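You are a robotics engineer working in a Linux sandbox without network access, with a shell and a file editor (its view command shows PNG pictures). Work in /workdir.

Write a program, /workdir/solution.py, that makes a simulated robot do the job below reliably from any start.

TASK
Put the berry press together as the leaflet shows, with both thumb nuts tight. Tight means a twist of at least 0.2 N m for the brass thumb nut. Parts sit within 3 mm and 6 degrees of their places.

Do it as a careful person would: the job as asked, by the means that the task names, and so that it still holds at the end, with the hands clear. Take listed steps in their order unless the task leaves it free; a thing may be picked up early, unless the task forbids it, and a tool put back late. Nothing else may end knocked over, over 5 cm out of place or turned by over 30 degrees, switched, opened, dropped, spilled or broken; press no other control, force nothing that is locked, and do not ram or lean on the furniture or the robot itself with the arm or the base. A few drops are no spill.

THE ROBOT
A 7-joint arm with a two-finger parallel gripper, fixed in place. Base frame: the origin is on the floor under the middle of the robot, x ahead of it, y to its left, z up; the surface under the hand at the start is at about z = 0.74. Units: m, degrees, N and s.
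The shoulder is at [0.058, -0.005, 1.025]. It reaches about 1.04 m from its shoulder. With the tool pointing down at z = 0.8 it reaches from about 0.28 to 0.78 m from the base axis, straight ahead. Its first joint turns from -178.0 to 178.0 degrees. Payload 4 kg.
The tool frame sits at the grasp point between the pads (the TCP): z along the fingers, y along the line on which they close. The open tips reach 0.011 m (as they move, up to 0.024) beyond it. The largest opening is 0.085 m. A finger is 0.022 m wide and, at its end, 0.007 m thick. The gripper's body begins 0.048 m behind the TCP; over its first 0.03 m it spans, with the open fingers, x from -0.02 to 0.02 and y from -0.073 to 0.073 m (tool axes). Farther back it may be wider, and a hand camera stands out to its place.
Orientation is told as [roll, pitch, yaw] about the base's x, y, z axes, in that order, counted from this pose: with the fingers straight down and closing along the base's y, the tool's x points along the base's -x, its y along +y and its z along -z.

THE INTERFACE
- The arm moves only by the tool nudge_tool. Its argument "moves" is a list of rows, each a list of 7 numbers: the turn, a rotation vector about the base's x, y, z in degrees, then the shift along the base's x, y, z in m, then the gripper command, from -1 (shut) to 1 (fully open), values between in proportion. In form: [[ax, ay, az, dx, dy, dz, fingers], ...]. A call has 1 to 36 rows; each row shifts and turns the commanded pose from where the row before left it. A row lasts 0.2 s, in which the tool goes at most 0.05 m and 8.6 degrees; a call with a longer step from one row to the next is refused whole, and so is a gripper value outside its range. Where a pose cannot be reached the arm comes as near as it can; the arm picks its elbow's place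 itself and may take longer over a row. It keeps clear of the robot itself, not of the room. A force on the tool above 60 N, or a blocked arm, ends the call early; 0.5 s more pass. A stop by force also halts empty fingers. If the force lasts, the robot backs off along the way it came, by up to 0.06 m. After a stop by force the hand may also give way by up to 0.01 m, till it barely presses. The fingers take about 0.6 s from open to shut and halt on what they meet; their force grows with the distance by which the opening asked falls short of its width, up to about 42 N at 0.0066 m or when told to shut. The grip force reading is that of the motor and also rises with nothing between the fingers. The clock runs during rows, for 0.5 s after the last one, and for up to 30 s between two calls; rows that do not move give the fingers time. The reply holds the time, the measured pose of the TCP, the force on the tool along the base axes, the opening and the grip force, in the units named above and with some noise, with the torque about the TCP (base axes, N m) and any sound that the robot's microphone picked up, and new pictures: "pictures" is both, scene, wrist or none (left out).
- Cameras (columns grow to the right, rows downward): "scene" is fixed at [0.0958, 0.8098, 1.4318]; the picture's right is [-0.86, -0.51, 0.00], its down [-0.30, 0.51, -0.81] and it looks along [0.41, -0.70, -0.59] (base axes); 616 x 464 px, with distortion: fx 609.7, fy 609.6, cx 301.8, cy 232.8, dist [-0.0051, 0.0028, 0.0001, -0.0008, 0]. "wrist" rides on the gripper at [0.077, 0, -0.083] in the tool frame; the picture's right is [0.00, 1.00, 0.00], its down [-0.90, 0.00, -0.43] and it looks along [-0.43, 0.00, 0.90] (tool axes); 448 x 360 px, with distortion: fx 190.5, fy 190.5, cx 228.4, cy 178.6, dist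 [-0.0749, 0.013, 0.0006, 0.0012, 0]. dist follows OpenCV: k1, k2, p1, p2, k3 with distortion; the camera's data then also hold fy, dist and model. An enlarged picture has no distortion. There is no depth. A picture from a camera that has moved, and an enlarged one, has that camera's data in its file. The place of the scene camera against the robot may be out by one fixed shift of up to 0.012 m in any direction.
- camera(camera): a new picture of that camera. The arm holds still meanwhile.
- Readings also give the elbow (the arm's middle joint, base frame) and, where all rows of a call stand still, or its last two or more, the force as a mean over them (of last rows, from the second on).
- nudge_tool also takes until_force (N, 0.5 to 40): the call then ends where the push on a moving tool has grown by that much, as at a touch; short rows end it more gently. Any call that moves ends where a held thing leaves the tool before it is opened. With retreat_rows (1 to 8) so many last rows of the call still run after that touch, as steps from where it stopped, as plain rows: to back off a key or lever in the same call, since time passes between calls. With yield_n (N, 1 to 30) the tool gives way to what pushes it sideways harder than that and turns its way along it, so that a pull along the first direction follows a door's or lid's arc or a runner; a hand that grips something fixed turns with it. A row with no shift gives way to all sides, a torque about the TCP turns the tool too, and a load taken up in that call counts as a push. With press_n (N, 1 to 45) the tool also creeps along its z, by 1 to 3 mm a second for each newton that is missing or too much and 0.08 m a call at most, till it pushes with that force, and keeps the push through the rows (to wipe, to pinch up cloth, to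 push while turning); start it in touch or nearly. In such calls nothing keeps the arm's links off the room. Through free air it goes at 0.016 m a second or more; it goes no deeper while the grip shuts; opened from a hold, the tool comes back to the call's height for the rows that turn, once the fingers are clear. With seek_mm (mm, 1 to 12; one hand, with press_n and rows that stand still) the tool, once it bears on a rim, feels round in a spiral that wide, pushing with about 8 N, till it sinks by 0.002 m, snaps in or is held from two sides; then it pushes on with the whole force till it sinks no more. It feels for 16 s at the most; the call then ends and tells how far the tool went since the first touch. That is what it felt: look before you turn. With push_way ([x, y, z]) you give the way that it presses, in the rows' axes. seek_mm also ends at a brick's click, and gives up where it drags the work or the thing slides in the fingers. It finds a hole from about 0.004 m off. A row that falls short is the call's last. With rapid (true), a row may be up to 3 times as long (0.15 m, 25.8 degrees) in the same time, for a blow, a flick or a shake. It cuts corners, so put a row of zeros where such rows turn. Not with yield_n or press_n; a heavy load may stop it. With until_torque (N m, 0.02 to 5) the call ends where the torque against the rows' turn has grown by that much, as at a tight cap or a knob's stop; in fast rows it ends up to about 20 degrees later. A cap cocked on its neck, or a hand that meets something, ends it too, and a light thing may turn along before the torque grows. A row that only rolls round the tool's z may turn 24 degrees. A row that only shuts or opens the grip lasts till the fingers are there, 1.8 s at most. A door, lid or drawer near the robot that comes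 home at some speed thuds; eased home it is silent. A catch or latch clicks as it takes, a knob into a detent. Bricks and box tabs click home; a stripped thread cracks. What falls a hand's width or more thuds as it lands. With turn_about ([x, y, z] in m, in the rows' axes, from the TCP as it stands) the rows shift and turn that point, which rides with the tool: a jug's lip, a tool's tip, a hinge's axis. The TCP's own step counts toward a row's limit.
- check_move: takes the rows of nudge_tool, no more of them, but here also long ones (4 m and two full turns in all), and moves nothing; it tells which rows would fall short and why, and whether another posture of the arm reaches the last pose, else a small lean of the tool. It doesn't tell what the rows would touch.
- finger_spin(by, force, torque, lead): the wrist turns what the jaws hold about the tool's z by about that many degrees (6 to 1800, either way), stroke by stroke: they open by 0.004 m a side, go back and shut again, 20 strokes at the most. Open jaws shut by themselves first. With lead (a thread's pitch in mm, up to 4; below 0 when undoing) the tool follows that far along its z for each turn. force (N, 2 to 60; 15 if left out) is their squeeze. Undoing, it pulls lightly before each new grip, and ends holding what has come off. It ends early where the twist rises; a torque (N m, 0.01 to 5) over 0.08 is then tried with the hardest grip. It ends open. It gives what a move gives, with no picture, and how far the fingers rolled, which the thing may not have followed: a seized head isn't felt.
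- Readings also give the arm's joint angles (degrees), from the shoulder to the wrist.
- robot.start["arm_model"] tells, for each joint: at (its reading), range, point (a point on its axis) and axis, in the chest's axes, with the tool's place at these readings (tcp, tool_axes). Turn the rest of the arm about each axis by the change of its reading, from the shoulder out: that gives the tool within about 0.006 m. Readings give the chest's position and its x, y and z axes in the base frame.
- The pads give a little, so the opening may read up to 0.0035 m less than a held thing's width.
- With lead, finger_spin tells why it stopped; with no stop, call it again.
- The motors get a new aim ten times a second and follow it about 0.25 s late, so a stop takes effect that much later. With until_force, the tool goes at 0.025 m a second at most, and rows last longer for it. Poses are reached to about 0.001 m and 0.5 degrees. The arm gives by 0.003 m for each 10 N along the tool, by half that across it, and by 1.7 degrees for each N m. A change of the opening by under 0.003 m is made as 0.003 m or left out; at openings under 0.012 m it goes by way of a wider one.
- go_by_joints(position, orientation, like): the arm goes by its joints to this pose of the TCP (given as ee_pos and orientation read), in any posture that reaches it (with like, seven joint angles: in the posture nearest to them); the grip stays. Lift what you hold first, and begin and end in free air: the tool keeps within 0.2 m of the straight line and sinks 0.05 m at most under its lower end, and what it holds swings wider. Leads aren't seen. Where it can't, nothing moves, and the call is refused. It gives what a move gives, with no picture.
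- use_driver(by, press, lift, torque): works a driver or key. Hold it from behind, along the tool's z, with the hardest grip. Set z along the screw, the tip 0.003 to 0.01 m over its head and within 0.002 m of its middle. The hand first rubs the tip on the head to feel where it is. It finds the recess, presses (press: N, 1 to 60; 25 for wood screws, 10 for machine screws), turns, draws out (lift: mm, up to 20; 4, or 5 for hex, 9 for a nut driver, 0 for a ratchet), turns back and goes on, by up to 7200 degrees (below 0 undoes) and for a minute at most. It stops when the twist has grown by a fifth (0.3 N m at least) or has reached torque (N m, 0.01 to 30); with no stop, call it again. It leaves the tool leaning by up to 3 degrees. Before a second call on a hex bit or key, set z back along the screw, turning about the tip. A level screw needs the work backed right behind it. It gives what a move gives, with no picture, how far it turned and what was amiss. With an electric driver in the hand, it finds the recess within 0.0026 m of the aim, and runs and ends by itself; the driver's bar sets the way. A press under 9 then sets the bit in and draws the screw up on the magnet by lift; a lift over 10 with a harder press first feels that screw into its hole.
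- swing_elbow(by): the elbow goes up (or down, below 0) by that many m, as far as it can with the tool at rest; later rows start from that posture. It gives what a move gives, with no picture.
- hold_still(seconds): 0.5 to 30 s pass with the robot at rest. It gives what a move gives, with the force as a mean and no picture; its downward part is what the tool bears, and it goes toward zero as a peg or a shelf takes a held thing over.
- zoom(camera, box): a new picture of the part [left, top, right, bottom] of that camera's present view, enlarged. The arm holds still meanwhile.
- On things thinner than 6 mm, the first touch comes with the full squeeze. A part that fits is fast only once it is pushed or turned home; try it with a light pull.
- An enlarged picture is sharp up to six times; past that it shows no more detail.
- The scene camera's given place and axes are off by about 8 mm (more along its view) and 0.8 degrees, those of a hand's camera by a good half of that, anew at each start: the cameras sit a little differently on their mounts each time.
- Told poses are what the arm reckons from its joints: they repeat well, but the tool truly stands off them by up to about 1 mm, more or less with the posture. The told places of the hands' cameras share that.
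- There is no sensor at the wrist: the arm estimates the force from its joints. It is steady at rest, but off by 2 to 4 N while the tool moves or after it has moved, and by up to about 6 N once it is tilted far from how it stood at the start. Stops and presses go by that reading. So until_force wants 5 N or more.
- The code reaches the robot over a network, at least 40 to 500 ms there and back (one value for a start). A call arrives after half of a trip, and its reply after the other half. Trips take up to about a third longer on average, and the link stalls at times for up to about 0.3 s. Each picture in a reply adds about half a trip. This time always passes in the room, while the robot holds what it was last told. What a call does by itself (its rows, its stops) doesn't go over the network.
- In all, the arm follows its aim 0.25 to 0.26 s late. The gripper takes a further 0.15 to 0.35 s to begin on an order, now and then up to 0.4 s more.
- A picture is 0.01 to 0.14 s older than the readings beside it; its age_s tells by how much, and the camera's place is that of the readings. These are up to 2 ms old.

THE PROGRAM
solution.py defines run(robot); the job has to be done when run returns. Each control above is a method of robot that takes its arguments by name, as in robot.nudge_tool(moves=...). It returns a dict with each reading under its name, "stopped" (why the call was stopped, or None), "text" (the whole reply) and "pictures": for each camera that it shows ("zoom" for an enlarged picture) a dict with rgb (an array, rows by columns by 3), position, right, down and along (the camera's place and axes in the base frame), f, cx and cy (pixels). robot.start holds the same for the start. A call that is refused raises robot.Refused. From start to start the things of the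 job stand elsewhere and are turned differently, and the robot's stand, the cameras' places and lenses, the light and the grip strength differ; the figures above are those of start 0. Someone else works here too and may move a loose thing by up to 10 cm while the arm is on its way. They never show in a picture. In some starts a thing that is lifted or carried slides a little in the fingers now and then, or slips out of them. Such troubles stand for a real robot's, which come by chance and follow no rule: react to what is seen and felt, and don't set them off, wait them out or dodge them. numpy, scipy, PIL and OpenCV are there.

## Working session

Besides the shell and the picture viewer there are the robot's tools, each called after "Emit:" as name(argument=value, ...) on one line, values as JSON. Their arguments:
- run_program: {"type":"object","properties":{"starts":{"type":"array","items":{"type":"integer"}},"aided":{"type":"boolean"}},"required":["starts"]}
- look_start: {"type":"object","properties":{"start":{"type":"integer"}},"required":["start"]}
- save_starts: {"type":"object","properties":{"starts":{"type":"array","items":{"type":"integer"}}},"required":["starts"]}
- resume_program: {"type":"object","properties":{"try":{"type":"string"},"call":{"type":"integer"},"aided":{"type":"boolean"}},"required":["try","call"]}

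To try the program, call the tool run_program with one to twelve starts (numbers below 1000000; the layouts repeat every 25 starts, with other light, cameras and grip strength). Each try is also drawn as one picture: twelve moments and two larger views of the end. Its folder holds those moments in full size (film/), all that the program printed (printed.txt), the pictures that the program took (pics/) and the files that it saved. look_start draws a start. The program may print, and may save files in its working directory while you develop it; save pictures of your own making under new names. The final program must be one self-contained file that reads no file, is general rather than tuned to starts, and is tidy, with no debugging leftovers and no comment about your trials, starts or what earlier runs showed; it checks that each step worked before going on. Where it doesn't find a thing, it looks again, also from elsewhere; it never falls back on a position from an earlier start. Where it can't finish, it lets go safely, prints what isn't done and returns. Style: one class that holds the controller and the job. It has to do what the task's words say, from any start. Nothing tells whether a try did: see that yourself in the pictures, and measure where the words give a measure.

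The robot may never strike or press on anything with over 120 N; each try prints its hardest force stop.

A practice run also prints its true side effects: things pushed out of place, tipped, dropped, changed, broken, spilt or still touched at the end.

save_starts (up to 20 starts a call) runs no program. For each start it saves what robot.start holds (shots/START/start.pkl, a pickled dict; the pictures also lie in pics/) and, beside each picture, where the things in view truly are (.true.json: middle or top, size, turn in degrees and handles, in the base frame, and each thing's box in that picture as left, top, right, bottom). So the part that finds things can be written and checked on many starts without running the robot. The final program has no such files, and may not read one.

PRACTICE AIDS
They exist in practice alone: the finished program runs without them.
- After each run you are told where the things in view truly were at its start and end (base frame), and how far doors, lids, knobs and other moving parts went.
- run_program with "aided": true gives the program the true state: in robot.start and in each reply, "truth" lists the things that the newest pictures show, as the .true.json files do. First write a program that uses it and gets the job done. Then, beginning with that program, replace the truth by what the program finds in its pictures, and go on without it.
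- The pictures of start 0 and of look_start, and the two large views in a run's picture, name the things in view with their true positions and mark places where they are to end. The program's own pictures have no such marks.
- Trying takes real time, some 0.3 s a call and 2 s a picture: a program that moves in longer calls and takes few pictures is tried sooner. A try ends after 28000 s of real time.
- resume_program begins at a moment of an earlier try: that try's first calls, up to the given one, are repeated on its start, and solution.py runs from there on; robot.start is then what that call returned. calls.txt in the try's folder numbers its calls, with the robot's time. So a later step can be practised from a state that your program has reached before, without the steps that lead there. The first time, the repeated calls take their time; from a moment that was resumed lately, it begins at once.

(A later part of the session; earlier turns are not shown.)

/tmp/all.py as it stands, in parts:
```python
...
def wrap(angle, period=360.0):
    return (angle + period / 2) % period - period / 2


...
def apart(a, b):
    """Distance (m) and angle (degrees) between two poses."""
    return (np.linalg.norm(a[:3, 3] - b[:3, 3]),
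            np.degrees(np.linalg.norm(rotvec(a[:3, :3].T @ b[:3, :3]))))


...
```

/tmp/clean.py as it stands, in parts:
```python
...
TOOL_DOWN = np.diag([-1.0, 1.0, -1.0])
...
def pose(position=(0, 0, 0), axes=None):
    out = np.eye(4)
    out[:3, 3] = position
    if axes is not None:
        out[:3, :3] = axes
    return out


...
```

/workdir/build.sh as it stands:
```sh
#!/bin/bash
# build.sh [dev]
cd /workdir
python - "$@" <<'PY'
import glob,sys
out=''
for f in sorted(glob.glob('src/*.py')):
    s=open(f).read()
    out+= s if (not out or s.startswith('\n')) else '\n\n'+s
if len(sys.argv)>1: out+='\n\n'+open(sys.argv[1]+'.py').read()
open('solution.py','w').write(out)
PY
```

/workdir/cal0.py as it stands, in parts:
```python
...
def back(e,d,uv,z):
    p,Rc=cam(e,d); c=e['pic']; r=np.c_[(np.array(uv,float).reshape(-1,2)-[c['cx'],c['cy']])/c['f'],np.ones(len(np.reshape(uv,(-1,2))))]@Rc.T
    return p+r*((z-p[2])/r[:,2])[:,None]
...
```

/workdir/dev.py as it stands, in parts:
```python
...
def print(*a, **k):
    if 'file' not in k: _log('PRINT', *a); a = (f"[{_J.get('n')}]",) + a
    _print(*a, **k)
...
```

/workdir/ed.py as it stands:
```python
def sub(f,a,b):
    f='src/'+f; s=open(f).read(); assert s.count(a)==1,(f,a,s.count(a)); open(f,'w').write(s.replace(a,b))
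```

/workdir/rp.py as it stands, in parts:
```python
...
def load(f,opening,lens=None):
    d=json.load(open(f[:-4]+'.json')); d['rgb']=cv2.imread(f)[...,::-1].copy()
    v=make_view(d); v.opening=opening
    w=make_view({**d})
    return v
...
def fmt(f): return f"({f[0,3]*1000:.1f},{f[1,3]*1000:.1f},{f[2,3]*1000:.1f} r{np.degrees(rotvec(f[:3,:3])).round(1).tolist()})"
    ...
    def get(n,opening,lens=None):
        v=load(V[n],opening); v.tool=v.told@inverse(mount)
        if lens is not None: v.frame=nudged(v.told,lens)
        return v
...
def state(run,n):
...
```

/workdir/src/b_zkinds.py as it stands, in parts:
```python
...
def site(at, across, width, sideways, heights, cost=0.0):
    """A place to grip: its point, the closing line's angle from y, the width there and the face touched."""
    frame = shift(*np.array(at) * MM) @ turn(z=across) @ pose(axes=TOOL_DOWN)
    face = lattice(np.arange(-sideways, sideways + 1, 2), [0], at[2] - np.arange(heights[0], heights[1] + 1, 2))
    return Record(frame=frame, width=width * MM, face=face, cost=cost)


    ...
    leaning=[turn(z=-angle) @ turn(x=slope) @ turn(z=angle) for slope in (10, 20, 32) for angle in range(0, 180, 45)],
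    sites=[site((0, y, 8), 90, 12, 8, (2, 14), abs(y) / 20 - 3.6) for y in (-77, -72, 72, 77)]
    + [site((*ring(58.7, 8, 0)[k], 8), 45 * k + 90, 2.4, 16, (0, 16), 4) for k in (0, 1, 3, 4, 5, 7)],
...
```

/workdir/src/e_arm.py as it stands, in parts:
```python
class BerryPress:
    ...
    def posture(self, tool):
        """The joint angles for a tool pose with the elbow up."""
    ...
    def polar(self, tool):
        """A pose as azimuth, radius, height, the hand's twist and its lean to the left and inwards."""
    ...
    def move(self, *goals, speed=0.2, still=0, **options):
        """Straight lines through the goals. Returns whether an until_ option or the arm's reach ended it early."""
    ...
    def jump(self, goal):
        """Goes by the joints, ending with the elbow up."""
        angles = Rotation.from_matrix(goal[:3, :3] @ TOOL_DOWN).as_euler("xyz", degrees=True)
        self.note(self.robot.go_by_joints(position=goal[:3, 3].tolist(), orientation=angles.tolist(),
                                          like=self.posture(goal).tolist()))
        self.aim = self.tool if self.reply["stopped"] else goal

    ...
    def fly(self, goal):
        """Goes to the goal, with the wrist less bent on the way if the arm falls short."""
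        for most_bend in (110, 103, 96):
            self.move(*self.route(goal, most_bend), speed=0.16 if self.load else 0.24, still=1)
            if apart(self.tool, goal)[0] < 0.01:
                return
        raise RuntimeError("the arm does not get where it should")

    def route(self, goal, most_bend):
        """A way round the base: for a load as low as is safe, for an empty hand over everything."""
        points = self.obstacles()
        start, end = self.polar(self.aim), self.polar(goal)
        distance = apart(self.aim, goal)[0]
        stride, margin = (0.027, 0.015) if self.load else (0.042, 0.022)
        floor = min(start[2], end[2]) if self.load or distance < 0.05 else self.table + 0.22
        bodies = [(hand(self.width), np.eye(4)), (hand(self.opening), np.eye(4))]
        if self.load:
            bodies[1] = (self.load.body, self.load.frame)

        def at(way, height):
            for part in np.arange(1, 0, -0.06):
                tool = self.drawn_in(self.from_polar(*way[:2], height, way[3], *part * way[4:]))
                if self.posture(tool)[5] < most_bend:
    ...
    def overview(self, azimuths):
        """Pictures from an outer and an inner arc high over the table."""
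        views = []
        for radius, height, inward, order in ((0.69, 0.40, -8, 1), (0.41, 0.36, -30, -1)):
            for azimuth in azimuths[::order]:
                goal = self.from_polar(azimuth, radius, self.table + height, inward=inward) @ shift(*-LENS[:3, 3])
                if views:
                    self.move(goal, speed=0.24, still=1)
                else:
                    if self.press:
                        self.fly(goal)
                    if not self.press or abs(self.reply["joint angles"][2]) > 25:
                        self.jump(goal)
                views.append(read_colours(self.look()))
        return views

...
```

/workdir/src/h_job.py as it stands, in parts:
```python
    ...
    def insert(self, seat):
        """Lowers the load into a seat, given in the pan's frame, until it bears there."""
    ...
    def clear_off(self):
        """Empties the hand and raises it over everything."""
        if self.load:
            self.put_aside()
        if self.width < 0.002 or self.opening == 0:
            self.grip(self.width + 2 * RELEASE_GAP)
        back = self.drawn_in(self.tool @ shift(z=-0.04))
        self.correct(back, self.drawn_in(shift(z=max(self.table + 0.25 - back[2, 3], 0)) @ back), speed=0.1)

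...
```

```bash
cd /workdir; grep -n -A6 "take hoop" runs/020_start18/log.txt | cut -c1-260; echo; grep -n -A6 "take hoop" runs/020_start7/log.txt | cut -c1-260
```

```text
122:[193 t=394 r=333] take hoop (263.6,-406.3,739.2 r[-0.0, -0.0, 26.7]) w12 tilt0 roll-0 q7 0 gap9 hold [ 0. 72. 27.]
123-[197 t=399 r=337]    nudge_tool STOP stopped in row 3: the force on the tool changed  F [0.3, -1.0, 0.9] T [0.18, 0.13, -0.09] w 0.0296 z 0.7795 
124-[197 t=402 r=337]    seen (-0.1,0.7,0.2 r[0.0, 0.0, 0.0]) score 0.67 width 29.6 F 0.0
125-[197 t=402 r=337] PRINT Setback: the fingers met something on the way to the hoop.
126-[197 t=402 r=337] clear_off
127-[218 t=432 r=373] survey 8 lens [ 0.  -0.6  4. ] table 0.7396 pan[539, -363, 824]L0/0.50 lea[737, -580, 872]L0/0.67 sta[696, -171, 752]L0/0.56 plu[732, -312, 790]L0/0.65 cro[370, -643, 768]L0/0.58 hoo[264, -406, 747]L0/0.55 nut[521, -575, 747]L0/0.64 nut[9
128:[218 t=432 r=373] take hoop (263.5,-406.1,739.3 r[-0.0, -0.0, 26.3]) w12 tilt0 roll-0 q7 -0 gap9 hold [ 0. 72. 27.]
129-[222 t=456 r=383]    nudge_tool STOP stopped in row 3: the force on the tool changed  F [0.7, 0.4, 2.9] T [-0.08, 0.28, 0.14] w 0.0296 z 0.7797 
130-[222 t=460 r=383]    seen (-0.2,0.2,-0.2 r[0.0, 0.0, 0.4]) score 0.65 width 29.6 F 0.0
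131-[222 t=460 r=383] PRINT Setback: the fingers met something on the way to the hoop.
132-[222 t=460 r=383] clear_off
133-[244 t=491 r=417] survey 8 lens [ 0.  -0.6  4. ] table 0.7396 pan[539, -363, 824]L0/0.51 lea[735, -579, 870]L0/0.60 sta[696, -171, 751]L0/0.57 plu[732, -312, 790]L0/0.66 cro[370, -643, 768]L0/0.58 hoo[264, -407, 747]L0/0.56 nut[521, -575, 747]L0/0.66 nut[9
134:[244 t=491 r=417] take hoop (263.9,-406.6,739.4 r[0.0, -0.0, 26.7]) w12 tilt0 roll-0 q7 0 gap9 hold [ 0. 72. 27.]
135-[248 t=515 r=429]    nudge_tool STOP stopped in row 3: the force on the tool changed  F [-1.0, -0.1, 1.2] T [-0.11, -0.08, 0.15] w 0.0203 z 0.7784 
136-[248 t=519 r=429]    seen (-0.4,0.7,0.0 r[0.0, 0.0, 0.0]) score 0.65 width 20.3 F 0.1
137-[248 t=519 r=429] PRINT Setback: the fingers met something on the way to the hoop.
138-[248 t=519 r=429] clear_off
139-[269 t=548 r=465] survey 8 lens [ 0.  -0.6  4. ] table 0.7396 pan[539, -364, 824]L0/0.51 lea[736, -580, 871]L0/0.59 sta[696, -171, 751]L0/0.57 plu[732, -312, 790]L0/0.66 cro[370, -643, 768]L0/0.59 hoo[264, -406, 747]L0/0.57 nut[521, -575, 747]L0/0.63 nut[9
140:[269 t=548 r=465] take hoop (263.8,-406.5,739.1 r[-0.0, -0.0, 26.9]) w12 tilt0 roll-0 q7 0 gap9 hold [ 0. 72. 27.]
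141-[274 t=578 r=476]    seen (-0.3,0.5,0.1 r[0.0, 0.0, -0.3]) score 0.66 width 12.0 F 36.6
142-[274 t=578 r=476] insert (0.0,0.0,96.0 r[0.0, -0.0, 180.0])
143-[276 t=585 r=483]    load (-0.5,0.9,0.3 r[0.1, -0.0, -0.1]) 0.71
144-[276 t=585 r=483]    press (-0.8,-0.3,-0.0 r[-0.0, -0.0, -0.0]) 0.64
145-[278 t=588 r=485]    load (-0.5,-0.1,-0.1 r[0.0, 0.0, -0.0]) 0.71
146-[278 t=588 r=485]    press (0.4,0.2,-0.1 r[0.0, 0.0, 0.0]) 0.64

114:[168 t=328 r=293] take hoop (561.4,-184.7,739.3 r[0.0, -0.0, 87.5]) w12 tilt0 roll-0 q7 20 gap9 hold [ 0. 72. 27.]
115-[172 t=334 r=298]    nudge_tool STOP stopped in row 3: the force on the tool changed  F [-1.5, 0.0, 1.8] T [-0.06, -0.15, -0.01] w 0.0301 z 0.7793 
116-[172 t=337 r=298]    seen (0.3,0.7,-0.2 r[0.0, -0.0, -0.4]) score 0.65 width 30.1 F 0.0
117-[172 t=337 r=298] PRINT Setback: the fingers met something on the way to the hoop.
118-[172 t=337 r=298] clear_off
119-[193 t=362 r=333] survey 8 lens [0.  3.9 1.5] table 0.7396 pan[622, 23, 824]L0/0.55 lea[920, -104, 870]L0/0.66 sta[552, 278, 752]L0/0.58 plu[697, 215, 790]L0/0.67 cro[614, -346, 769]L0/0.62 hoo[561, -185, 748]L0/0.59 nut[442, -229, 747]L0/0.69 nut[575, -43
120:[193 t=362 r=333] take hoop (561.1,-184.6,739.7 r[0.0, 0.0, 87.4]) w12 tilt0 roll-0 q7 20 gap9 hold [ 0. 72. 27.]
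121-[198 t=390 r=344]    seen (-0.1,0.5,-0.8 r[0.0, -0.0, -0.2]) score 0.65 width 12.2 F 30.3
122-[198 t=390 r=344] insert (0.0,0.0,96.0 r[0.0, 0.0, 0.0])
123-[200 t=396 r=349]    load (-0.2,-0.1,0.5 r[-0.3, -0.1, 0.2]) 0.72
124-[200 t=396 r=350]    press (-0.1,0.3,-0.4 r[0.0, 0.0, 0.1]) 0.64
125-[202 t=399 r=351]    load (0.1,0.1,-0.3 r[0.1, -0.0, 0.0]) 0.73
126-[202 t=399 r=352]    press (-0.0,0.1,-0.1 r[0.0, 0.0, -0.1]) 0.64
```

```bash
cd /workdir; grep -n -B22 -m1 "Setback: the arm" runs/020_start4/log.txt | cut -c1-250; echo; grep -n -B14 -m1 "Setback: the arm" runs/020_start7/log.txt | cut -c1-250; sed -n 236,247p runs/020_start4/calls.txt | cut -c1-200; ls runs/020_start4 | head -5; cat rp.py
```

```text
158-[224 t=468 r=385] insert (92.0,-0.0,160.0 r[-0.0, -0.0, -105.0])
159-[226 t=475 r=392]    load (0.3,-0.0,-0.2 r[0.1, -0.3, 0.1]) 0.75
160-[226 t=475 r=392]    press (-0.1,-0.1,0.3 r[0.0, 0.0, 0.0]) 0.58
161-[228 t=478 r=394]    load (0.1,-0.2,0.3 r[0.0, -0.0, 0.0]) 0.74
162-[228 t=478 r=394]    press (-0.3,-0.1,0.1 r[0.0, 0.0, 0.0]) 0.58
163-[229 t=480 r=395]    at (-0.4,-0.5,17.5 r[-0.3, 0.2, 0.1]) F [2.8, 1.1, 0.7]
164-[230 t=480 r=396]    at (0.2,1.2,13.8 r[0.3, 0.1, 0.1]) F [2.5, 1.9, 1.0]
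165-[231 t=482 r=398]    at (0.1,-0.1,8.2 r[-0.2, -0.3, -0.3]) F [2.3, 0.5, 5.7]
166-[232 t=482 r=421]    finger_spin STOP None F [0.1, 1.6, -0.3] T [-0.35, 0.33, -0.01] w 0.0418 z 0.935 240.0
167-[236 t=508 r=424]    press (-0.0,0.2,-0.3 r[0.0, 0.0, -0.1]) 0.59
168-[236 t=508 r=424]    seated nut (-0.1,0.9,-0.5 r[0.6, 0.9, -0.6]) z 167.3 0.72
169-[238 t=511 r=478]    finger_spin STOP None F [2.4, 1.4, -0.7] T [-0.21, 0.52, 0.0] w 0.0418 z 0.9326 720.0
170-[239 t=561 r=535]    finger_spin STOP None F [1.6, 1.9, 0.0] T [-0.26, 0.31, 0.09] w 0.0418 z 0.9308 720.0
171-[240 t=620 r=591]    finger_spin STOP the twist at the wrist rose to the torque asked  F [2.8, 0.1, -0.3] T [-0.12, 0.54, 0.08] w 0.0415 z 0.9284 461.0
172-[241 t=672 r=606]    finger_spin STOP None F [1.4, 1.5, -1.1] T [-0.12, 0.42, 0.0] w 0.0415 z 0.9279 120.0
173-[243 t=685 r=608]    press (0.6,0.2,0.5 r[0.0, 0.0, -0.1]) 0.58
174-[243 t=685 r=608]    seated nut (0.1,0.4,0.7 r[0.5, 0.9, 1.4]) z 160.3 0.71
175-[243 t=685 r=608] take nut (440.4,-136.8,740.4 r[-0.0, -0.0, 50.3]) w27 tilt0 roll-0 q7 10 gap9 hold [ 0.  0. 27.]
176-[244 t=685 r=610]    SHORT ['out of reach, approached as far as the arm can: row 10 (row 10: joint 6, 7 at its end (1 is at the shoulder); short by 0.009 m and 7.0 degrees)']
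177-[245 t=689 r=610]    SHORT ['out of reach, approached as far as the arm can: row 2 (row 2: joint 6, 7 at its end (1 is at the shoulder); short by 0.008 m and 7.0 degrees)']
178-[246 t=690 r=611]    SHORT ['out of reach, approached as far as the arm can: row 2 (row 2: joint 6, 7 at its end (1 is at the shoulder); short by 0.008 m and 7.0 degrees)']
179-[246 t=691 r=611]    seen (0.0,0.0,0.0 r[0.0, 0.0, 0.0]) score 0.71 width 45.0 F 0.1
180:[246 t=691 r=611] PRINT Setback: the arm does not get where it should.

172-[258 t=497 r=451]    finger_spin STOP None F [1.0, 0.5, -1.3] T [-0.15, 0.25, -0.01] w 0.0416 z 0.9342 240.0
173-[262 t=523 r=454]    press (0.5,-0.0,0.0 r[0.0, 0.0, -0.1]) 0.56
174-[262 t=523 r=455]    seated nut (0.6,1.9,-0.2 r[1.3, -0.1, -3.6]) z 166.9 0.72
175-[264 t=526 r=515]    finger_spin STOP None F [0.9, 0.9, 0.4] T [-0.26, 0.02, 0.08] w 0.0416 z 0.9315 720.0
176-[265 t=576 r=581]    finger_spin STOP None F [-0.2, 0.2, -0.4] T [-0.08, -0.01, -0.11] w 0.0416 z 0.9295 720.0
177-[266 t=635 r=643]    finger_spin STOP the twist at the wrist rose to the torque asked  F [-1.8, 0.0, -0.3] T [-0.1, -0.24, 0.02] w 0.0416 z 0.9285 476.0
178-[267 t=688 r=658]    finger_spin STOP None F [-0.2, 0.9, 0.1] T [-0.12, -0.03, -0.03] w 0.0416 z 0.9285 120.0
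179-[269 t=700 r=660]    press (0.1,-0.2,0.5 r[0.0, 0.0, -0.0]) 0.60
180-[269 t=700 r=660]    seated nut (0.3,0.7,0.6 r[0.3, -0.7, -3.8]) z 160.1 0.69
181-[269 t=700 r=660] take nut (575.5,-432.5,739.7 r[-0.0, 0.0, -2.5]) w27 tilt0 roll0 q7 7 gap9 hold [ 0.  0. 27.]
182-[270 t=700 r=661]    SHORT ['out of reach, approached as far as the arm can: row 6 (row 6: joint 6, 7 at its end (1 is at the shoulder); short by 0.007 m and 3.0 degrees)']
183-[271 t=703 r=662]    SHORT ['out of reach, approached as far as the arm can: row 2 (row 2: joint 6, 7 at its end (1 is at the shoulder); short by 0.017 m and 7.0 degrees)']
184-[272 t=704 r=663]    SHORT ['out of reach, approached as far as the arm can: row 2 (row 2: joint 6, 7 at its end (1 is at the shoulder); short by 0.017 m and 7.0 degrees)']
185-[272 t=705 r=663]    seen (0.0,0.0,0.0 r[0.0, 0.0, 0.0]) score 0.69 width 44.8 F 0.1
186:[272 t=705 r=663] PRINT Setback: the arm does not get where it should.
236 508.1 s zoom
237 511.1 s nudge_tool
238 561.0 s finger_spin
239 619.8 s finger_spin
240 672.4 s finger_spin
241 682.9 s finger_spin
242 684.9 s nudge_tool
243 685.1 s zoom
244 688.6 s nudge_tool
245 689.9 s nudge_tool
246 691.1 s nudge_tool
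247 692.1 s nudge_tool
calls.txt
film
film.png
log.txt
o036_take.jpg
import json,glob,os,re,pickle,sys
import numpy as np, cv2
exec(open('/tmp/clean.py').read()) if os.path.exists('/tmp/clean.py') else None
def views_of(run):
    calls=[l.split() for l in open(f'{run}/calls.txt')]
    ns=[int(c[0]) for c in calls if c[-1] in('camera','zoom')]
    fs=sorted([f for f in glob.glob(f'{run}/pics/*.png') if not os.path.basename(f).startswith('000')],key=lambda f:int(os.path.basename(f).split('_')[0]))
    return dict(zip(ns,fs))
def load(f,opening,lens=None):
    d=json.load(open(f[:-4]+'.json')); d['rgb']=cv2.imread(f)[...,::-1].copy()
    v=make_view(d); v.opening=opening
    w=make_view({**d})
    return v
def ov(view,items,s=2):
    im=cv2.resize(view.rgb[...,::-1],None,fx=s,fy=s,interpolation=cv2.INTER_CUBIC)
    ts=[Record(body=b,frame=f) for b,f in items]
    for i,t in enumerate(ts):
        for p in outline(view,t.body,t.frame,[o for o in ts if o is not t],3.0).pixels:
            cv2.circle(im,tuple(int(round(v*16)) for v in (p+.5)*s-.5),12,[(0,255,0),(255,255,0)][i%2],-1,cv2.LINE_AA,4)
    return im
def fmt(f): return f"({f[0,3]*1000:.1f},{f[1,3]*1000:.1f},{f[2,3]*1000:.1f} r{np.degrees(rotvec(f[:3,:3])).round(1).tolist()})"
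def setup(run,s,pan):
    st=pickle.load(open(f'shots/{s}/start.pkl','rb'))
    tool=pose(st["ee_pos"],Rotation.from_euler("xyz",st["orientation"],degrees=True).as_matrix()@TOOL_DOWN)
    mount=inverse(tool)@make_view(st['pictures']['wrist']).told
    V=views_of(run); ns=sorted(V)
    def get(n,opening,lens=None):
        v=load(V[n],opening); v.tool=v.told@inverse(mount)
        if lens is not None: v.frame=nudged(v.told,lens)
        return v
    vs=[get(n,85) for n in ns[:15]]
    f=polish(vs[:10],make_thing(PAN,pan),[]).frame
    c=calibrate(vs[10:]+vs[:10],PAN.body,f)
    return get,c
KINDS={k.name:k for k in (PAN,LEAFLET,STAND)+PARTS}
def state(run,n):
    d=pickle.load(open(f'{run}/s{n:04d}.pkl','rb')); v=Record(**d['view'],rgb=cv2.imdecode(d['png'],1)); v.slopes=None
    j=BerryPress.__new__(BerryPress); j.table=d['table']; j.lens_error=d['lens']; j.things=[make_thing(KINDS[k],f) for k,f in d['things']]; j.press=j.things[0]
    j.seats=[Record(kind=k,frame=f,filled=False) for k in PARTS for f in k.seats]
    for s,fl in zip(j.seats,d['filled']):
        s.filled=fl
        if fl:
            parts=[moved(p,s.frame) for p in s.kind.body.parts]
            if s.kind is HOOP or s.kind is PLUNGER: parts=[Record(**{**vars(p),'edges':p.edges[:0]}) for p in parts]
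            j.press.body=shape(j.press.body.parts+parts)
    j.load=d['load'] and Record(kind=KINDS[d['load'][0]],body=KINDS[d['load'][0]].body,frame=d['load'][1],unsquared=[])
    return j,v
```

```bash
cd /workdir; python - <<'E'
import pickle
s=pickle.load(open('shots/0/start.pkl','rb'))
m=s['arm_model']
for k,v in m.items(): print(k,v)
E
```

```text
at [-21.86, 27.97, -50.06, 90.46, 22.23, 71.94, 148.13]
range [[-175.0, 175.0], [-126.0, 126.0], [-175.0, 175.0], [2.0, 145.0], [-175.0, 175.0], [-117.0, 117.0], [-175.0, 175.0]]
point [[0.06, 0.0, -0.1284], [0.058, -0.005, 0.0], [0.1472, -0.0476, 0.1858], [0.2363, -0.079, 0.3739], [0.4023, 0.031, 0.312], [0.4878, 0.0844, 0.2793], [0.488, 0.0846, 0.1119]]
axis [[0.0, 0.0, 1.0], [0.3723, 0.9281, 0.0], [-0.4353, 0.1746, -0.8832], [-0.3895, 0.848, 0.3596], [-0.8082, -0.5019, 0.3081], [-0.5276, 0.8495, -0.0004], [-0.0019, -0.0007, 1.0]]
slides [False, False, False, False, False, False, False]
tcp [0.4883, 0.0847, -0.0302]
tool_axes [[-1.0, 0.0004, -0.0019], [0.0004, 1.0, 0.0007], [0.0019, 0.0007, -1.0]]
```

```bash
cd /workdir; cat > exp.py <<'E'
def run(robot):
    print({k: robot.start.get(k) for k in ('ee_pos', 'orientation', 'joint angles', 'elbow')})
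    r = robot.hold_still(seconds=0.5)
    print({k: r.get(k) for k in ('ee_pos', 'orientation', 'joint angles', 'elbow')})
E
./build.sh exp; cat src/[a-h]*.py > /tmp/clean.py; python - <<'E'
exec(open('/workdir/rp.py').read())
import os
for run,ns in (('runs/020_start4',(226,228,234,236,243)),('runs/020_start7',(262,269)),('runs/020_start3',range(240,281))):
  for n in ns:
    if os.path.exists(f'{run}/s{n:04d}.pkl'):
        j,v=state(run,n); print(run,n,fmt(v.tool@pose(axes=TOOL_DOWN)))
E
```

```text
runs/020_start4 226 (614.4,81.6,962.8 r[-0.0, -0.0, -171.4])
runs/020_start4 228 (615.5,81.4,948.7 r[-0.0, -0.0, -170.9])
runs/020_start4 236 (613.7,81.1,979.4 r[0.0, -0.3, -172.0])
runs/020_start4 243 (614.6,81.7,978.7 r[-0.1, 0.2, 6.6])
runs/020_start7 262 (619.7,115.9,978.0 r[-0.4, -0.2, -168.3])
runs/020_start7 269 (620.9,115.4,978.5 r[-0.6, 0.1, 5.3])
runs/020_start3 240 (736.8,-120.8,950.1 r[0.3, -0.0, 175.6])
runs/020_start3 248 (729.7,-118.9,979.5 r[0.2, 0.3, 169.9])
runs/020_start3 255 (732.1,-120.7,980.4 r[0.3, -1.8, 102.1])
runs/020_start3 257 (535.1,-532.9,816.9 r[0.4, 0.0, 144.5])
runs/020_start3 258 (535.1,-532.9,816.9 r[0.4, 0.0, 144.5])
runs/020_start3 262 (553.6,-107.2,964.5 r[-0.4, 0.2, 161.0])
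runs/020_start3 264 (553.0,-106.3,948.5 r[0.9, 0.3, 160.7])
runs/020_start3 272 (554.6,-107.5,979.2 r[-0.2, -0.1, 168.0])
runs/020_start3 279 (554.2,-107.5,976.3 r[0.6, -0.4, -19.7])
```

Emit:
resume_program(try="020_start4", call=243)

```text
start 4: the program ran to its end; ended at 687 s after 1 calls; force stops 0; side effects: none; picture: runs/021_start4/film.png
truly, at the start (base frame, m): press pan middle [0.595, -0.01, 0.824], turned -96.0 degrees; oak stave middle [0.44, 0.265, 0.79], turned 82.0 degrees; oak stave middle [0.439, 0.019, 0.79], turned 92.0 degrees; oak stave middle [0.44, 0.069, 0.79], turned 119.0 degrees; oak stave middle [0.482, 0.23, 0.79], turned -71.0 degrees; oak stave middle [0.511, 0.387, 0.79], turned -121.0 degrees; oak stave middle [0.619, 0.378, 0.79], turned -63.0 degrees; oak stave middle [0.477, 0.32, 0.79], turned 166.0 degrees; oak stave middle [0.756, -0.065, 0.79], turned 152.0 degrees; steel hoop middle [0.503, -0.283, 0.748], turned -18.0 degrees; wooden plunger middle [0.674, 0.225, 0.791], turned -92.0 degrees; crossbar middle [0.523, -0.511, 0.769], turned 30.0 degrees; brass thumb nut middle [0.439, -0.138, 0.747], turned -120.0 degrees; brass thumb nut middle [0.739, -0.125, 0.747], turned -137.0 degrees; stave stand middle [0.55, 0.229, 0.752], turned -90.0 degrees
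truly, at the end (base frame, m): press pan middle [0.595, -0.01, 0.824], turned -96.0 degrees; oak stave middle [0.657, -0.017, 0.804], turned 84.0 degrees; oak stave middle [0.563, -0.044, 0.804], turned -51.0 degrees; oak stave middle [0.571, 0.03, 0.804], turned -141.0 degrees; oak stave middle [0.61, 0.042, 0.804], turned -6.0 degrees; oak stave middle [0.638, -0.052, 0.804], turned -141.0 degrees; oak stave middle [0.552, -0.006, 0.804], turned -96.0 degrees; oak stave middle [0.646, 0.022, 0.804], turned 129.0 degrees; oak stave middle [0.599, -0.064, 0.804], turned -6.0 degrees; steel hoop middle [0.605, -0.011, 0.844], turned 84.0 degrees; wooden plunger middle [0.605, -0.01, 0.829], turned -131.0 degrees; crossbar middle [0.605, -0.011, 0.915], turned 84.0 degrees; brass thumb nut middle [0.439, -0.138, 0.747], turned -120.0 degrees; brass thumb nut middle [0.614, 0.081, 0.907], turned -146.0 degrees; stave stand middle [0.55, 0.229, 0.752], turned -90.0 degrees; press leaflet middle [0.92, 0.043, 0.873], turned -98.0 degrees
{'ee_pos': [0.6147, 0.0818, 0.9785], 'orientation': [-0.1, 0.2, 6.6], 'joint angles': [28.5, 41.1, 41.5, 66.7, -26.0, 81.4, -163.9], 'elbow': [0.3091, 0.1271, 1.3389]}
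{'ee_pos': [0.6147, 0.0818, 0.9782], 'orientation': [-0.1, 0.3, 6.6], 'joint angles': [28.5, 41.1, 41.5, 66.7, -26.0, 81.4, -163.9], 'elbow': [0.3091, 0.1278, 1.3392]}
```

```bash
cd /workdir/src; python - <<'E'
import sys; sys.path.insert(0,'.'); sys.path.insert(0,'..')
from ed import sub
sub('e_arm.py', """        start, end = self.polar(self.aim), self.polar(goal)
""", """        start, end = self.polar(self.aim), self.polar(goal)
        last_joint = self.reply["joint angles"][6]
        start[3] = last_joint + wrap(start[3] - last_joint)
""")
sub('e_arm.py', """            if apart(self.tool, goal)[0] < 0.01:
                return
""", """            distance, angle = apart(self.tool, goal)
            if distance < 0.01 and angle < 5:
                return
""")
sub('e_arm.py', """                if views:
                    self.move(goal, speed=0.24, still=1)
                else:
                    if self.press:
                        self.fly(goal)
                    if not self.press or abs(self.reply["joint angles"][2]) > 25:
                        self.jump(goal)
""", """                if views:
                    self.move(goal, speed=0.24, still=1)
                else:
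                    self.jump(goal)
""")
sub('h_job.py', "self.table + 0.25 - back[2, 3]", "self.table + 0.31 - back[2, 3]")
sub('b_zkinds.py', "site((0, y, 8), 90, 12, 8, (2, 14), abs(y) / 20 - 3.6) for y in (-77, -72, 72, 77)", "site((0, y, 8), 90, 12, 6, (2, 14), abs(y) / 20 - 3.7) for y in (-78, -75, 75, 78)")
E
cd ..; git log --oneline 2>/dev/null | head -3; cat sim.py | head -60
```

```text
# offline dry run of the planner on surveyed layouts
from dbg import *
KINDS={k.name:k for k in (PAN,LEAFLET,STAND)+PARTS}
class Fake:
    Refused=KeyError
    def __init__(s,n): s.start=pickle.load(open(f'shots/{n}/start.pkl','rb'))
class Dry(BerryPress):
    def move(self,*goals,**o):
        for g in goals:
            self.aim=self.tool=g; j=self.posture(g)
            if self.overreach(g)>0.001 or j[3]>143 or abs(j[6])>172 or j[5]>118 or j[5]<5: self.log.append(f'!reach{j.round().astype(int).tolist()}')
        return False
    def take(self,p):
        t=p.thing.frame@p.grip.take; self.opening=self.width=p.grip.width+2*p.gap
        self.fly(t@self.standoff(p.thing.body,p.grip.hold)); self.move(t)
        self.log.append(f'{p.thing.kind.name[:2]}:w{p.grip.width*1000:.0f}t{180-lean(t):.0f}'+(f'r{np.degrees(np.arcsin(t[2,1])):.0f}' if abs(t[2,1])>.05 else '')+f'z{p.grip.hold[2,3]*1000:.0f}'+('g5' if p.gap<.006 else ''))
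        self.things=[o for o in self.things if o is not p.thing]; self.width=p.grip.width; self.opening=0
        self.load=Record(kind=p.thing.kind,body=p.thing.body,width=self.width,frame=inverse(p.grip.hold),unsquared=[]); return True
    def grip(self,o): self.opening=o; self.width=max(o,0.014)
    def set_down(self,g):
        self.fly(self.holding_at(g,0.02)); self.move(self.holding_at(g)); self.log.append(f'>park{lean(g):.0f}/t{180-lean(self.tool):.0f}'); self.let_go()
    def insert(self,seat):
        self.fly(self.holding_at(self.press.frame@seat,self.load.kind.clear)); self.move(self.holding_at(self.press.frame@seat))
    def spin(self,*a): return True
    def sight_seated(self,t): pass
    def correct(self,*g,**o): return self.move(*g)
    def finish(self,seat,thing):
        if thing.kind is NUT: self.tighten(thing)
        seat.filled=True; self.things=[o for o in self.things if o is not thing]
        self.press.body=shape(self.press.body.parts+[moved(p,seat.frame) for p in thing.body.parts])
    def check_table(self,a): self.log.append('drag')
    def look(self,p=None): return None
    def sight_press(self,*a): pass
    def view_press(self): return []
def dry(s,edit=None):
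    j=Dry(Fake(s)); j.log=[]; j.things=[make_thing(KINDS[n],f) for n,f in pickle.load(open(f'v/things{s}.pkl','rb'))]; j.press=j.things[0]
    if edit: edit(j)
    j.table_top=cv2.convexHull(np.concatenate([apply(t.frame,t.body.corners) for t in j.things])[:,:2].astype(np.float32))
    t0=time.time()
    try:
        for i in range(25):
            if all(x.filled for x in j.seats): break
            j.step()
    except RuntimeError as e: j.log.append('FAIL '+str(e))
    print(s,f'{time.time()-t0:.0f}s',*[x for i,x in enumerate(j.log) if not(x[0]=='!' and j.log[i-1][0]=='!')])
BerryPress.step.__globals__['polish']=lambda v,t,o: t
if __name__=='__main__':
    for s in map(int,sys.argv[1:]): dry(s)Traceback (most recent call last):
  File "<stdin>", line 3, in <module>
  File "/workdir/src/../ed.py", line 2, in sub
    f='src/'+f; s=open(f).read(); assert s.count(a)==1,(f,a,s.count(a)); open(f,'w').write(s.replace(a,b))
                  ~~~~^^^
FileNotFoundError: [Errno 2] No such file or directory: 'src/e_arm.py'
```

```bash
cd /workdir; python - <<'E'
from ed import sub
sub('e_arm.py', """        start, end = self.polar(self.aim), self.polar(goal)
""", """        start, end = self.polar(self.aim), self.polar(goal)
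        last_joint = self.reply["joint angles"][6]
        start[3] = last_joint + wrap(start[3] - last_joint)
""")
sub('e_arm.py', """            if apart(self.tool, goal)[0] < 0.01:
                return
""", """            distance, angle = apart(self.tool, goal)
            if distance < 0.01 and angle < 5:
                return
""")
sub('e_arm.py', """                if views:
                    self.move(goal, speed=0.24, still=1)
                else:
                    if self.press:
                        self.fly(goal)
                    if not self.press or abs(self.reply["joint angles"][2]) > 25:
                        self.jump(goal)
""", """                if views:
                    self.move(goal, speed=0.24, still=1)
                else:
                    self.jump(goal)
""")
sub('h_job.py', "self.table + 0.25 - back[2, 3]", "self.table + 0.31 - back[2, 3]")
sub('b_zkinds.py', "site((0, y, 8), 90, 12, 8, (2, 14), abs(y) / 20 - 3.6) for y in (-77, -72, 72, 77)", "site((0, y, 8), 90, 12, 6, (2, 14), abs(y) / 20 - 3.7) for y in (-78, -75, 75, 78)")
E
python - <<'E'
import re
s=open('/workdir/sim.py').read()
s=s.replace("self.aim=self.tool=g; j=self.posture(g)","self.aim=self.tool=g; j=self.posture(g); self.reply=dict(self.reply); self.reply['joint angles']=j")
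open('/workdir/sim.py','w').write(s)
E
cat dbg.py | head -8; ls v/things*; nproc; ./build.sh; (for s in $(ls v/things*.pkl | grep -o '[0-9]*'); do echo $s; done) | xargs -P 4 -n 1 python sim.py 2>&1 | cut -c1-330
```

```text
import pickle,sys,glob,time
open('/tmp/all.py','w').write(''.join(open(f).read()+'\n' for f in sorted(glob.glob('/workdir/src/*.py')))); exec(compile(open('/tmp/all.py').read(),'/tmp/all.py','exec'))
from mont import mont
def draw(view,items,k=2,crop=False,colour=(255,255,0),im=None):
    im=cv2.resize(view.rgb[...,::-1],None,fx=k,fy=k,interpolation=cv2.INTER_CUBIC).copy() if im is None else im; allp=[]
    for i,(b,f) in enumerate(items):
        l=outline(view,b,f,[o for j,o in enumerate(items) if j!=i],spacing=5/k)
        for p in l.pixels: cv2.circle(im,tuple(int(round(v*16)) for v in (p+.5)*k-.5),10,colour,-1,cv2.LINE_AA,4)
v/things0.pkl
v/things1.pkl
v/things10.pkl
v/things14.pkl
v/things16.pkl
v/things17.pkl
v/things18.pkl
v/things2.pkl
v/things3.pkl
v/things5.pkl
v/things6.pkl
v/things8.pkl
v/things9.pkl
2
0 48s st:w34t0z85 st:w34t0z85 st:w14t0z86 st:w14t0z86 st:w14t0z91 st:w14t0z80 st:w14t15z90 st:w14t15z90 ho:w12t0z27 pl:w23t15z96 cr:w25t15z29 nu:w27t0z27 nu:w27t0z27
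1 50s st:w34t0z85 st:w34t0z85 st:w14t0z80 st:w14t0z86 st:w14t0z86 st:w14t0z86 st:w14t0z86 st:w14t15z90 ho:w12t0z27 pl:w23t0z96 cr:w25t30z31 nu:w27t0z27 nu:w27t30z32 >park0/t30 nu:w27t0z27
14 56s st:w34t0z85 st:w34t0z90 st:w14t0z86 st:w14t0z86 st:w14t0z80 st:w14t15z80 st:w14t15z90 st:w14t8r-8z86 ho:w12t0z27 pl:w23t0z96 cr:w25t0z30 nu:w27t0z27 nu:w27t0z27
10 63s drag st:w34t0z85 st:w34t0z85 st:w14t0z86 st:w14t0z86 st:w14t15z80g5 st:w14t8r-8z80 st:w14t45z85 >park0/t45 st:w14t0z86 st:w34t15z66 >park90/t15 st:w34t30z54g5 >park0/t60 st:w14t0z86 ho:w12t0z27 pl:w23t15z96 cr:w25t0z27 nu:w27t0z27 nu:w27t0z27
16 43s !reach[5, 12, 0, 86, 0, 82, 175] st:w34t0z85 st:w34t0z85 st:w14t0z91 st:w14t0z86 st:w14t0z86 st:w14t0z86 st:w14t0z86 st:w34t31r7z70 >park0/t60 st:w14t0z80 ho:w12t0z30 pl:w23t0z96 cr:w25t30z31 nu:w27t0z27 nu:w27t0z27
17 54s drag st:w34t0z85 st:w34t0z85 st:w14t0z86 st:w14t0z86 st:w14t0z91 st:w14t0z80 st:w14t0z86 st:w14t15z90g5 ho:w12t0z27 pl:w23t0z96 cr:w25t15z29 nu:w27t0z27 nu:w27t15z29 >park0/t15 nu:w27t0z27
18 53s drag st:w34t0z85 st:w34t0z85 st:w14t0z86 st:w14t0z86 st:w14t0z80 st:w14t0z80 st:w14t15z90 st:w34t30z78 >park0/t30 st:w14t0z86 ho:w12t0z27 pl:w23t15z96 cr:w25t0z27 nu:w27t0z27 nu:w27t15z29 >park0/t15 nu:w27t0z27
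3 48s drag st:w34t0z85 st:w34t0z90 st:w14t0z86 st:w14t0z86 st:w14t0z80 st:w14t0z80 st:w14t15z94 st:w14t0z86 ho:w12t0z27 pl:w23t0z96 cr:w25t15z29 nu:w27t0z27 nu:w27t0z27
6 42s !reach[6, 12, 0, 88, 0, 79, 174] st:w34t0z85 st:w34t0z85 st:w14t0z86 st:w14t0z86 st:w14t0z86 st:w14t0z80 st:w14t0z86 st:w14t0z86 ho:w12t0z30 pl:w23t0z96 cr:w25t15r15z34 nu:w27t0z27 nu:w27t0z27
5 50s st:w34t0z85 st:w34t0z90 st:w14t0z86 st:w14t0z86 st:w14t0z80 st:w14t0z80 st:w14t15z90 st:w34t0z72 >park90/t0 st:w34t30z69 >park0/t60 st:w14t0z86 ho:w12t0z27 pl:w23t0z96 cr:w25t15z29 nu:w27t0z27 nu:w27t0z27
2 107s !reach[5, 14, 0, 93, 0, 73, 175] st:w34t0z85 st:w34t0z85 st:w14t0z80 st:w14t0z86 st:w14t0z86 st:w14t0z86 st:w14t15z80 st:w14t15z36 >park90/t15 st:w14t60z101 ho:w12t0z27 pl:w23t0z96 cr:w25t15z29 nu:w27t0z27 nu:w27t15z30 >park0/t15 nu:w27t0z27
8 36s st:w34t0z85 st:w34t0z85 st:w14t0z80 st:w14t0z86 st:w14t0z86 st:w14t0z86 st:w14t8r-8z86 st:w34t0z72 >park90/t0 st:w34t45z76 >park0/t45 st:w14t0z80 ho:w12t0z30 pl:w23t15z96 cr:w25t15z29 nu:w27t0z27 nu:w27t0z27
9 27s st:w34t0z85 st:w34t0z85 st:w14t0z80 st:w14t0z86 st:w14t0z86 st:w14t0z86 st:w14t0z86 st:w34t0z56 >park90/t0 st:w34t30z85 >park0/t60 st:w14t0z80 ho:w12t0z30 pl:w23t0z96 cr:w25t15z29 nu:w27t0z27 nu:w27t0z27
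```

```bash
cd /workdir; ./build.sh dev; python -c "import ast;ast.parse(open('solution.py').read())"
```

```text
(no output)
```

Emit:
run_program(starts=[29,9,11,12])

```text
start 29: the program ran to its end; ended at 979 s after 292 calls; force stops 0; side effects: none; picture: runs/022_start29/film.png
truly, at the start (base frame, m): press pan middle [0.595, -0.01, 0.824], turned -96.0 degrees; oak stave middle [0.44, 0.265, 0.79], turned 82.0 degrees; oak stave middle [0.439, 0.019, 0.79], turned 92.0 degrees; oak stave middle [0.44, 0.069, 0.79], turned 119.0 degrees; oak stave middle [0.482, 0.23, 0.79], turned -72.0 degrees; oak stave middle [0.511, 0.387, 0.79], turned -121.0 degrees; oak stave middle [0.619, 0.378, 0.79], turned -63.0 degrees; oak stave middle [0.477, 0.32, 0.79], turned 166.0 degrees; oak stave middle [0.756, -0.065, 0.79], turned 151.0 degrees; steel hoop middle [0.503, -0.283, 0.748], turned -18.0 degrees; wooden plunger middle [0.674, 0.225, 0.791], turned -92.0 degrees; crossbar middle [0.522, -0.512, 0.769], turned 30.0 degrees; brass thumb nut middle [0.439, -0.138, 0.747], turned -120.0 degrees; brass thumb nut middle [0.739, -0.126, 0.747], turned -137.0 degrees; stave stand middle [0.55, 0.229, 0.752], turned -90.0 degrees
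truly, at the end (base frame, m): press pan middle [0.595, -0.01, 0.824], turned -96.0 degrees; oak stave middle [0.657, -0.017, 0.804], turned 84.0 degrees; oak stave middle [0.563, -0.044, 0.804], turned -51.0 degrees; oak stave middle [0.572, 0.03, 0.804], turned -141.0 degrees; oak stave middle [0.61, 0.041, 0.804], turned -6.0 degrees; oak stave middle [0.638, -0.052, 0.804], turned -141.0 degrees; oak stave middle [0.552, -0.006, 0.804], turned -96.0 degrees; oak stave middle [0.645, 0.022, 0.804], turned 129.0 degrees; oak stave middle [0.599, -0.064, 0.804], turned -6.0 degrees; steel hoop middle [0.605, -0.01, 0.844], turned 84.0 degrees; wooden plunger middle [0.603, -0.011, 0.829], turned -104.0 degrees; crossbar middle [0.604, -0.01, 0.915], turned 84.0 degrees; brass thumb nut middle [0.595, -0.103, 0.907], turned -91.0 degrees; brass thumb nut middle [0.614, 0.08, 0.907], turned -129.0 degrees; press leaflet middle [0.92, 0.043, 0.873], turned -98.0 degrees
[246] Setback: the nut is no longer where it was.
[292] The press is together and both nuts are tight.
[292] sim 979s real 1130s cpu 70s

start 9: the program ran to its end; ended at 1003 s after 321 calls; force stops 0; side effects: none; picture: runs/022_start9/film.png
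truly, at the start (base frame, m): press pan middle [0.681, 0.01, 0.824], turned -101.0 degrees; oak stave middle [0.438, 0.233, 0.79], turned 141.0 degrees; oak stave middle [0.675, 0.367, 0.747], turned -75.0 degrees; oak stave middle [0.623, 0.429, 0.79], turned -58.0 degrees; oak stave middle [0.426, 0.34, 0.79], turned 179.0 degrees; oak stave middle [0.459, 0.179, 0.79], turned 142.0 degrees; oak stave middle [0.429, 0.116, 0.79], turned -149.0 degrees; oak stave middle [0.509, 0.146, 0.79], turned -54.0 degrees; oak stave middle [0.48, 0.047, 0.79], turned -26.0 degrees; steel hoop middle [0.403, -0.14, 0.748], turned 63.0 degrees; wooden plunger middle [0.665, 0.207, 0.791], turned 76.0 degrees; crossbar middle [0.786, -0.326, 0.769], turned 104.0 degrees; brass thumb nut middle [0.45, -0.283, 0.747], turned -85.0 degrees; brass thumb nut middle [0.586, -0.335, 0.747], turned -56.0 degrees; stave stand middle [0.543, 0.29, 0.752], turned -89.0 degrees
truly, at the end (base frame, m): press pan middle [0.681, 0.01, 0.824], turned -101.0 degrees; oak stave middle [0.68, -0.044, 0.804], turned 169.0 degrees; oak stave middle [0.638, 0.018, 0.804], turned -100.0 degrees; oak stave middle [0.647, -0.022, 0.804], turned 125.0 degrees; oak stave middle [0.66, 0.052, 0.804], turned -146.0 degrees; oak stave middle [0.72, -0.036, 0.804], turned -146.0 degrees; oak stave middle [0.742, -0.002, 0.804], turned -101.0 degrees; oak stave middle [0.734, 0.038, 0.804], turned -56.0 degrees; oak stave middle [0.7, 0.06, 0.804], turned -11.0 degrees; steel hoop middle [0.69, 0.009, 0.844], turned 79.0 degrees; wooden plunger middle [0.69, 0.008, 0.829], turned 55.0 degrees; crossbar middle [0.691, 0.009, 0.915], turned -101.0 degrees; brass thumb nut middle [0.673, -0.082, 0.907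], turned -79.0 degrees; brass thumb nut middle [0.708, 0.099, 0.907], turned -30.0 degrees; press leaflet middle [0.928, 0.036, 0.873], turned -93.0 degrees
[157] Setback: the stave slipped out of the fingers.
[321] The press is together and both nuts are tight.
[321] sim 1003s real 1168s cpu 68s

start 11: the program ran to its end; ended at 915 s after 279 calls; force stops 0; side effects: none; picture: runs/022_start11/film.png
truly, at the start (base frame, m): press pan middle [0.513, -0.081, 0.824], turned -152.0 degrees; oak stave middle [0.429, 0.09, 0.79], turned 35.0 degrees; oak stave middle [0.485, 0.129, 0.79], turned -134.0 degrees; oak stave middle [0.573, 0.33, 0.79], turned 31.0 degrees; oak stave middle [0.65, 0.25, 0.79], turned -159.0 degrees; oak stave middle [0.475, 0.265, 0.79], turned -120.0 degrees; oak stave middle [0.486, 0.188, 0.79], turned -85.0 degrees; oak stave middle [0.448, 0.206, 0.79], turned -3.0 degrees; oak stave middle [0.478, 0.327, 0.79], turned -120.0 degrees; steel hoop middle [0.632, -0.311, 0.748], turned -92.0 degrees; wooden plunger middle [0.666, 0.111, 0.791], turned -2.0 degrees; crossbar middle [0.726, -0.419, 0.769], turned -8.0 degrees; brass thumb nut middle [0.464, -0.437, 0.747], turned -117.0 degrees; brass thumb nut middle [0.65, -0.535, 0.747], turned -84.0 degrees
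truly, at the end (base frame, m): press pan middle [0.513, -0.081, 0.824], turned -152.0 degrees; oak stave middle [0.565, -0.065, 0.804], turned 118.0 degrees; oak stave middle [0.471, -0.115, 0.804], turned -62.0 degrees; oak stave middle [0.493, -0.043, 0.804], turned 28.0 degrees; oak stave middle [0.543, -0.136, 0.804], turned -152.0 degrees; oak stave middle [0.534, -0.039, 0.804], turned 163.0 degrees; oak stave middle [0.467, -0.074, 0.804], turned -107.0 degrees; oak stave middle [0.569, -0.105, 0.804], turned 73.0 degrees; oak stave middle [0.503, -0.14, 0.804], turned 163.0 degrees; steel hoop middle [0.517, -0.089, 0.844], turned -152.0 degrees; wooden plunger middle [0.517, -0.089, 0.829], turned -21.0 degrees; crossbar middle [0.518, -0.089, 0.915], turned 28.0 degrees; brass thumb nut middle [0.599, -0.046, 0.907], turned -69.0 degrees; brass thumb nut middle [0.437, -0.133, 0.907], turned -99.0 degrees; stave stand middle [0.55, 0.179, 0.752], turned -90.0 degrees
[279] The press is together and both nuts are tight.
[279] sim 915s real 1042s cpu 49s

start 12: the program ran to its end; ended at 1018 s after 294 calls; force stops 0; side effects: none; picture: runs/022_start12/film.png
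truly, at the start (base frame, m): press pan middle [0.61, 0.024, 0.824], turned -90.0 degrees; oak stave middle [0.475, 0.44, 0.79], turned 102.0 degrees; oak stave middle [0.635, 0.417, 0.79], turned -56.0 degrees; oak stave middle [0.614, 0.199, 0.79], turned -85.0 degrees; oak stave middle [0.459, 0.177, 0.79], turned 147.0 degrees; oak stave middle [0.641, 0.352, 0.79], turned 145.0 degrees; oak stave middle [0.445, 0.123, 0.79], turned 118.0 degrees; oak stave middle [0.558, 0.429, 0.79], turned -55.0 degrees; oak stave middle [0.738, -0.084, 0.79], turned 127.0 degrees; steel hoop middle [0.443, -0.2, 0.748], turned 53.0 degrees; wooden plunger middle [0.724, 0.251, 0.791], turned -59.0 degrees; crossbar middle [0.689, -0.344, 0.769], turned 95.0 degrees; brass thumb nut middle [0.416, -0.38, 0.747], turned -43.0 degrees; brass thumb nut middle [0.599, -0.346, 0.747], turned -5.0 degrees; stave stand middle [0.519, 0.28, 0.752], turned -108.0 degrees; press leaflet middle [0.885, -0.037, 0.873], turned -90.0 degrees
truly, at the end (base frame, m): press pan middle [0.61, 0.024, 0.824], turned -90.0 degrees; oak stave middle [0.582, 0.062, 0.804], turned 45.0 degrees; oak stave middle [0.567, 0.024, 0.804], turned -90.0 degrees; oak stave middle [0.62, 0.077, 0.804], turned 0.0 degrees; oak stave middle [0.657, 0.062, 0.804], turned 135.0 degrees; oak stave middle [0.658, -0.013, 0.804], turned -135.0 degrees; oak stave middle [0.62, -0.029, 0.804], turned 0.0 degrees; oak stave middle [0.582, -0.013, 0.804], turned 135.0 degrees; oak stave middle [0.673, 0.024, 0.804], turned -90.0 degrees; steel hoop middle [0.621, 0.025, 0.844], turned 90.0 degrees; wooden plunger middle [0.621, 0.025, 0.829], turned -78.0 degrees; crossbar middle [0.62, 0.024, 0.915], turned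 -90.0 degrees; brass thumb nut middle [0.62, -0.068, 0.907], turned 7.0 degrees; brass thumb nut middle [0.62, 0.116, 0.907], turned 46.0 degrees; press leaflet middle [0.885, -0.037, 0.873], turned -90.0 degrees
[188] Setback: the plunger is no longer where it was.
[294] The press is together and both nuts are tight.
[294] sim 1018s real 1134s cpu 64s
```

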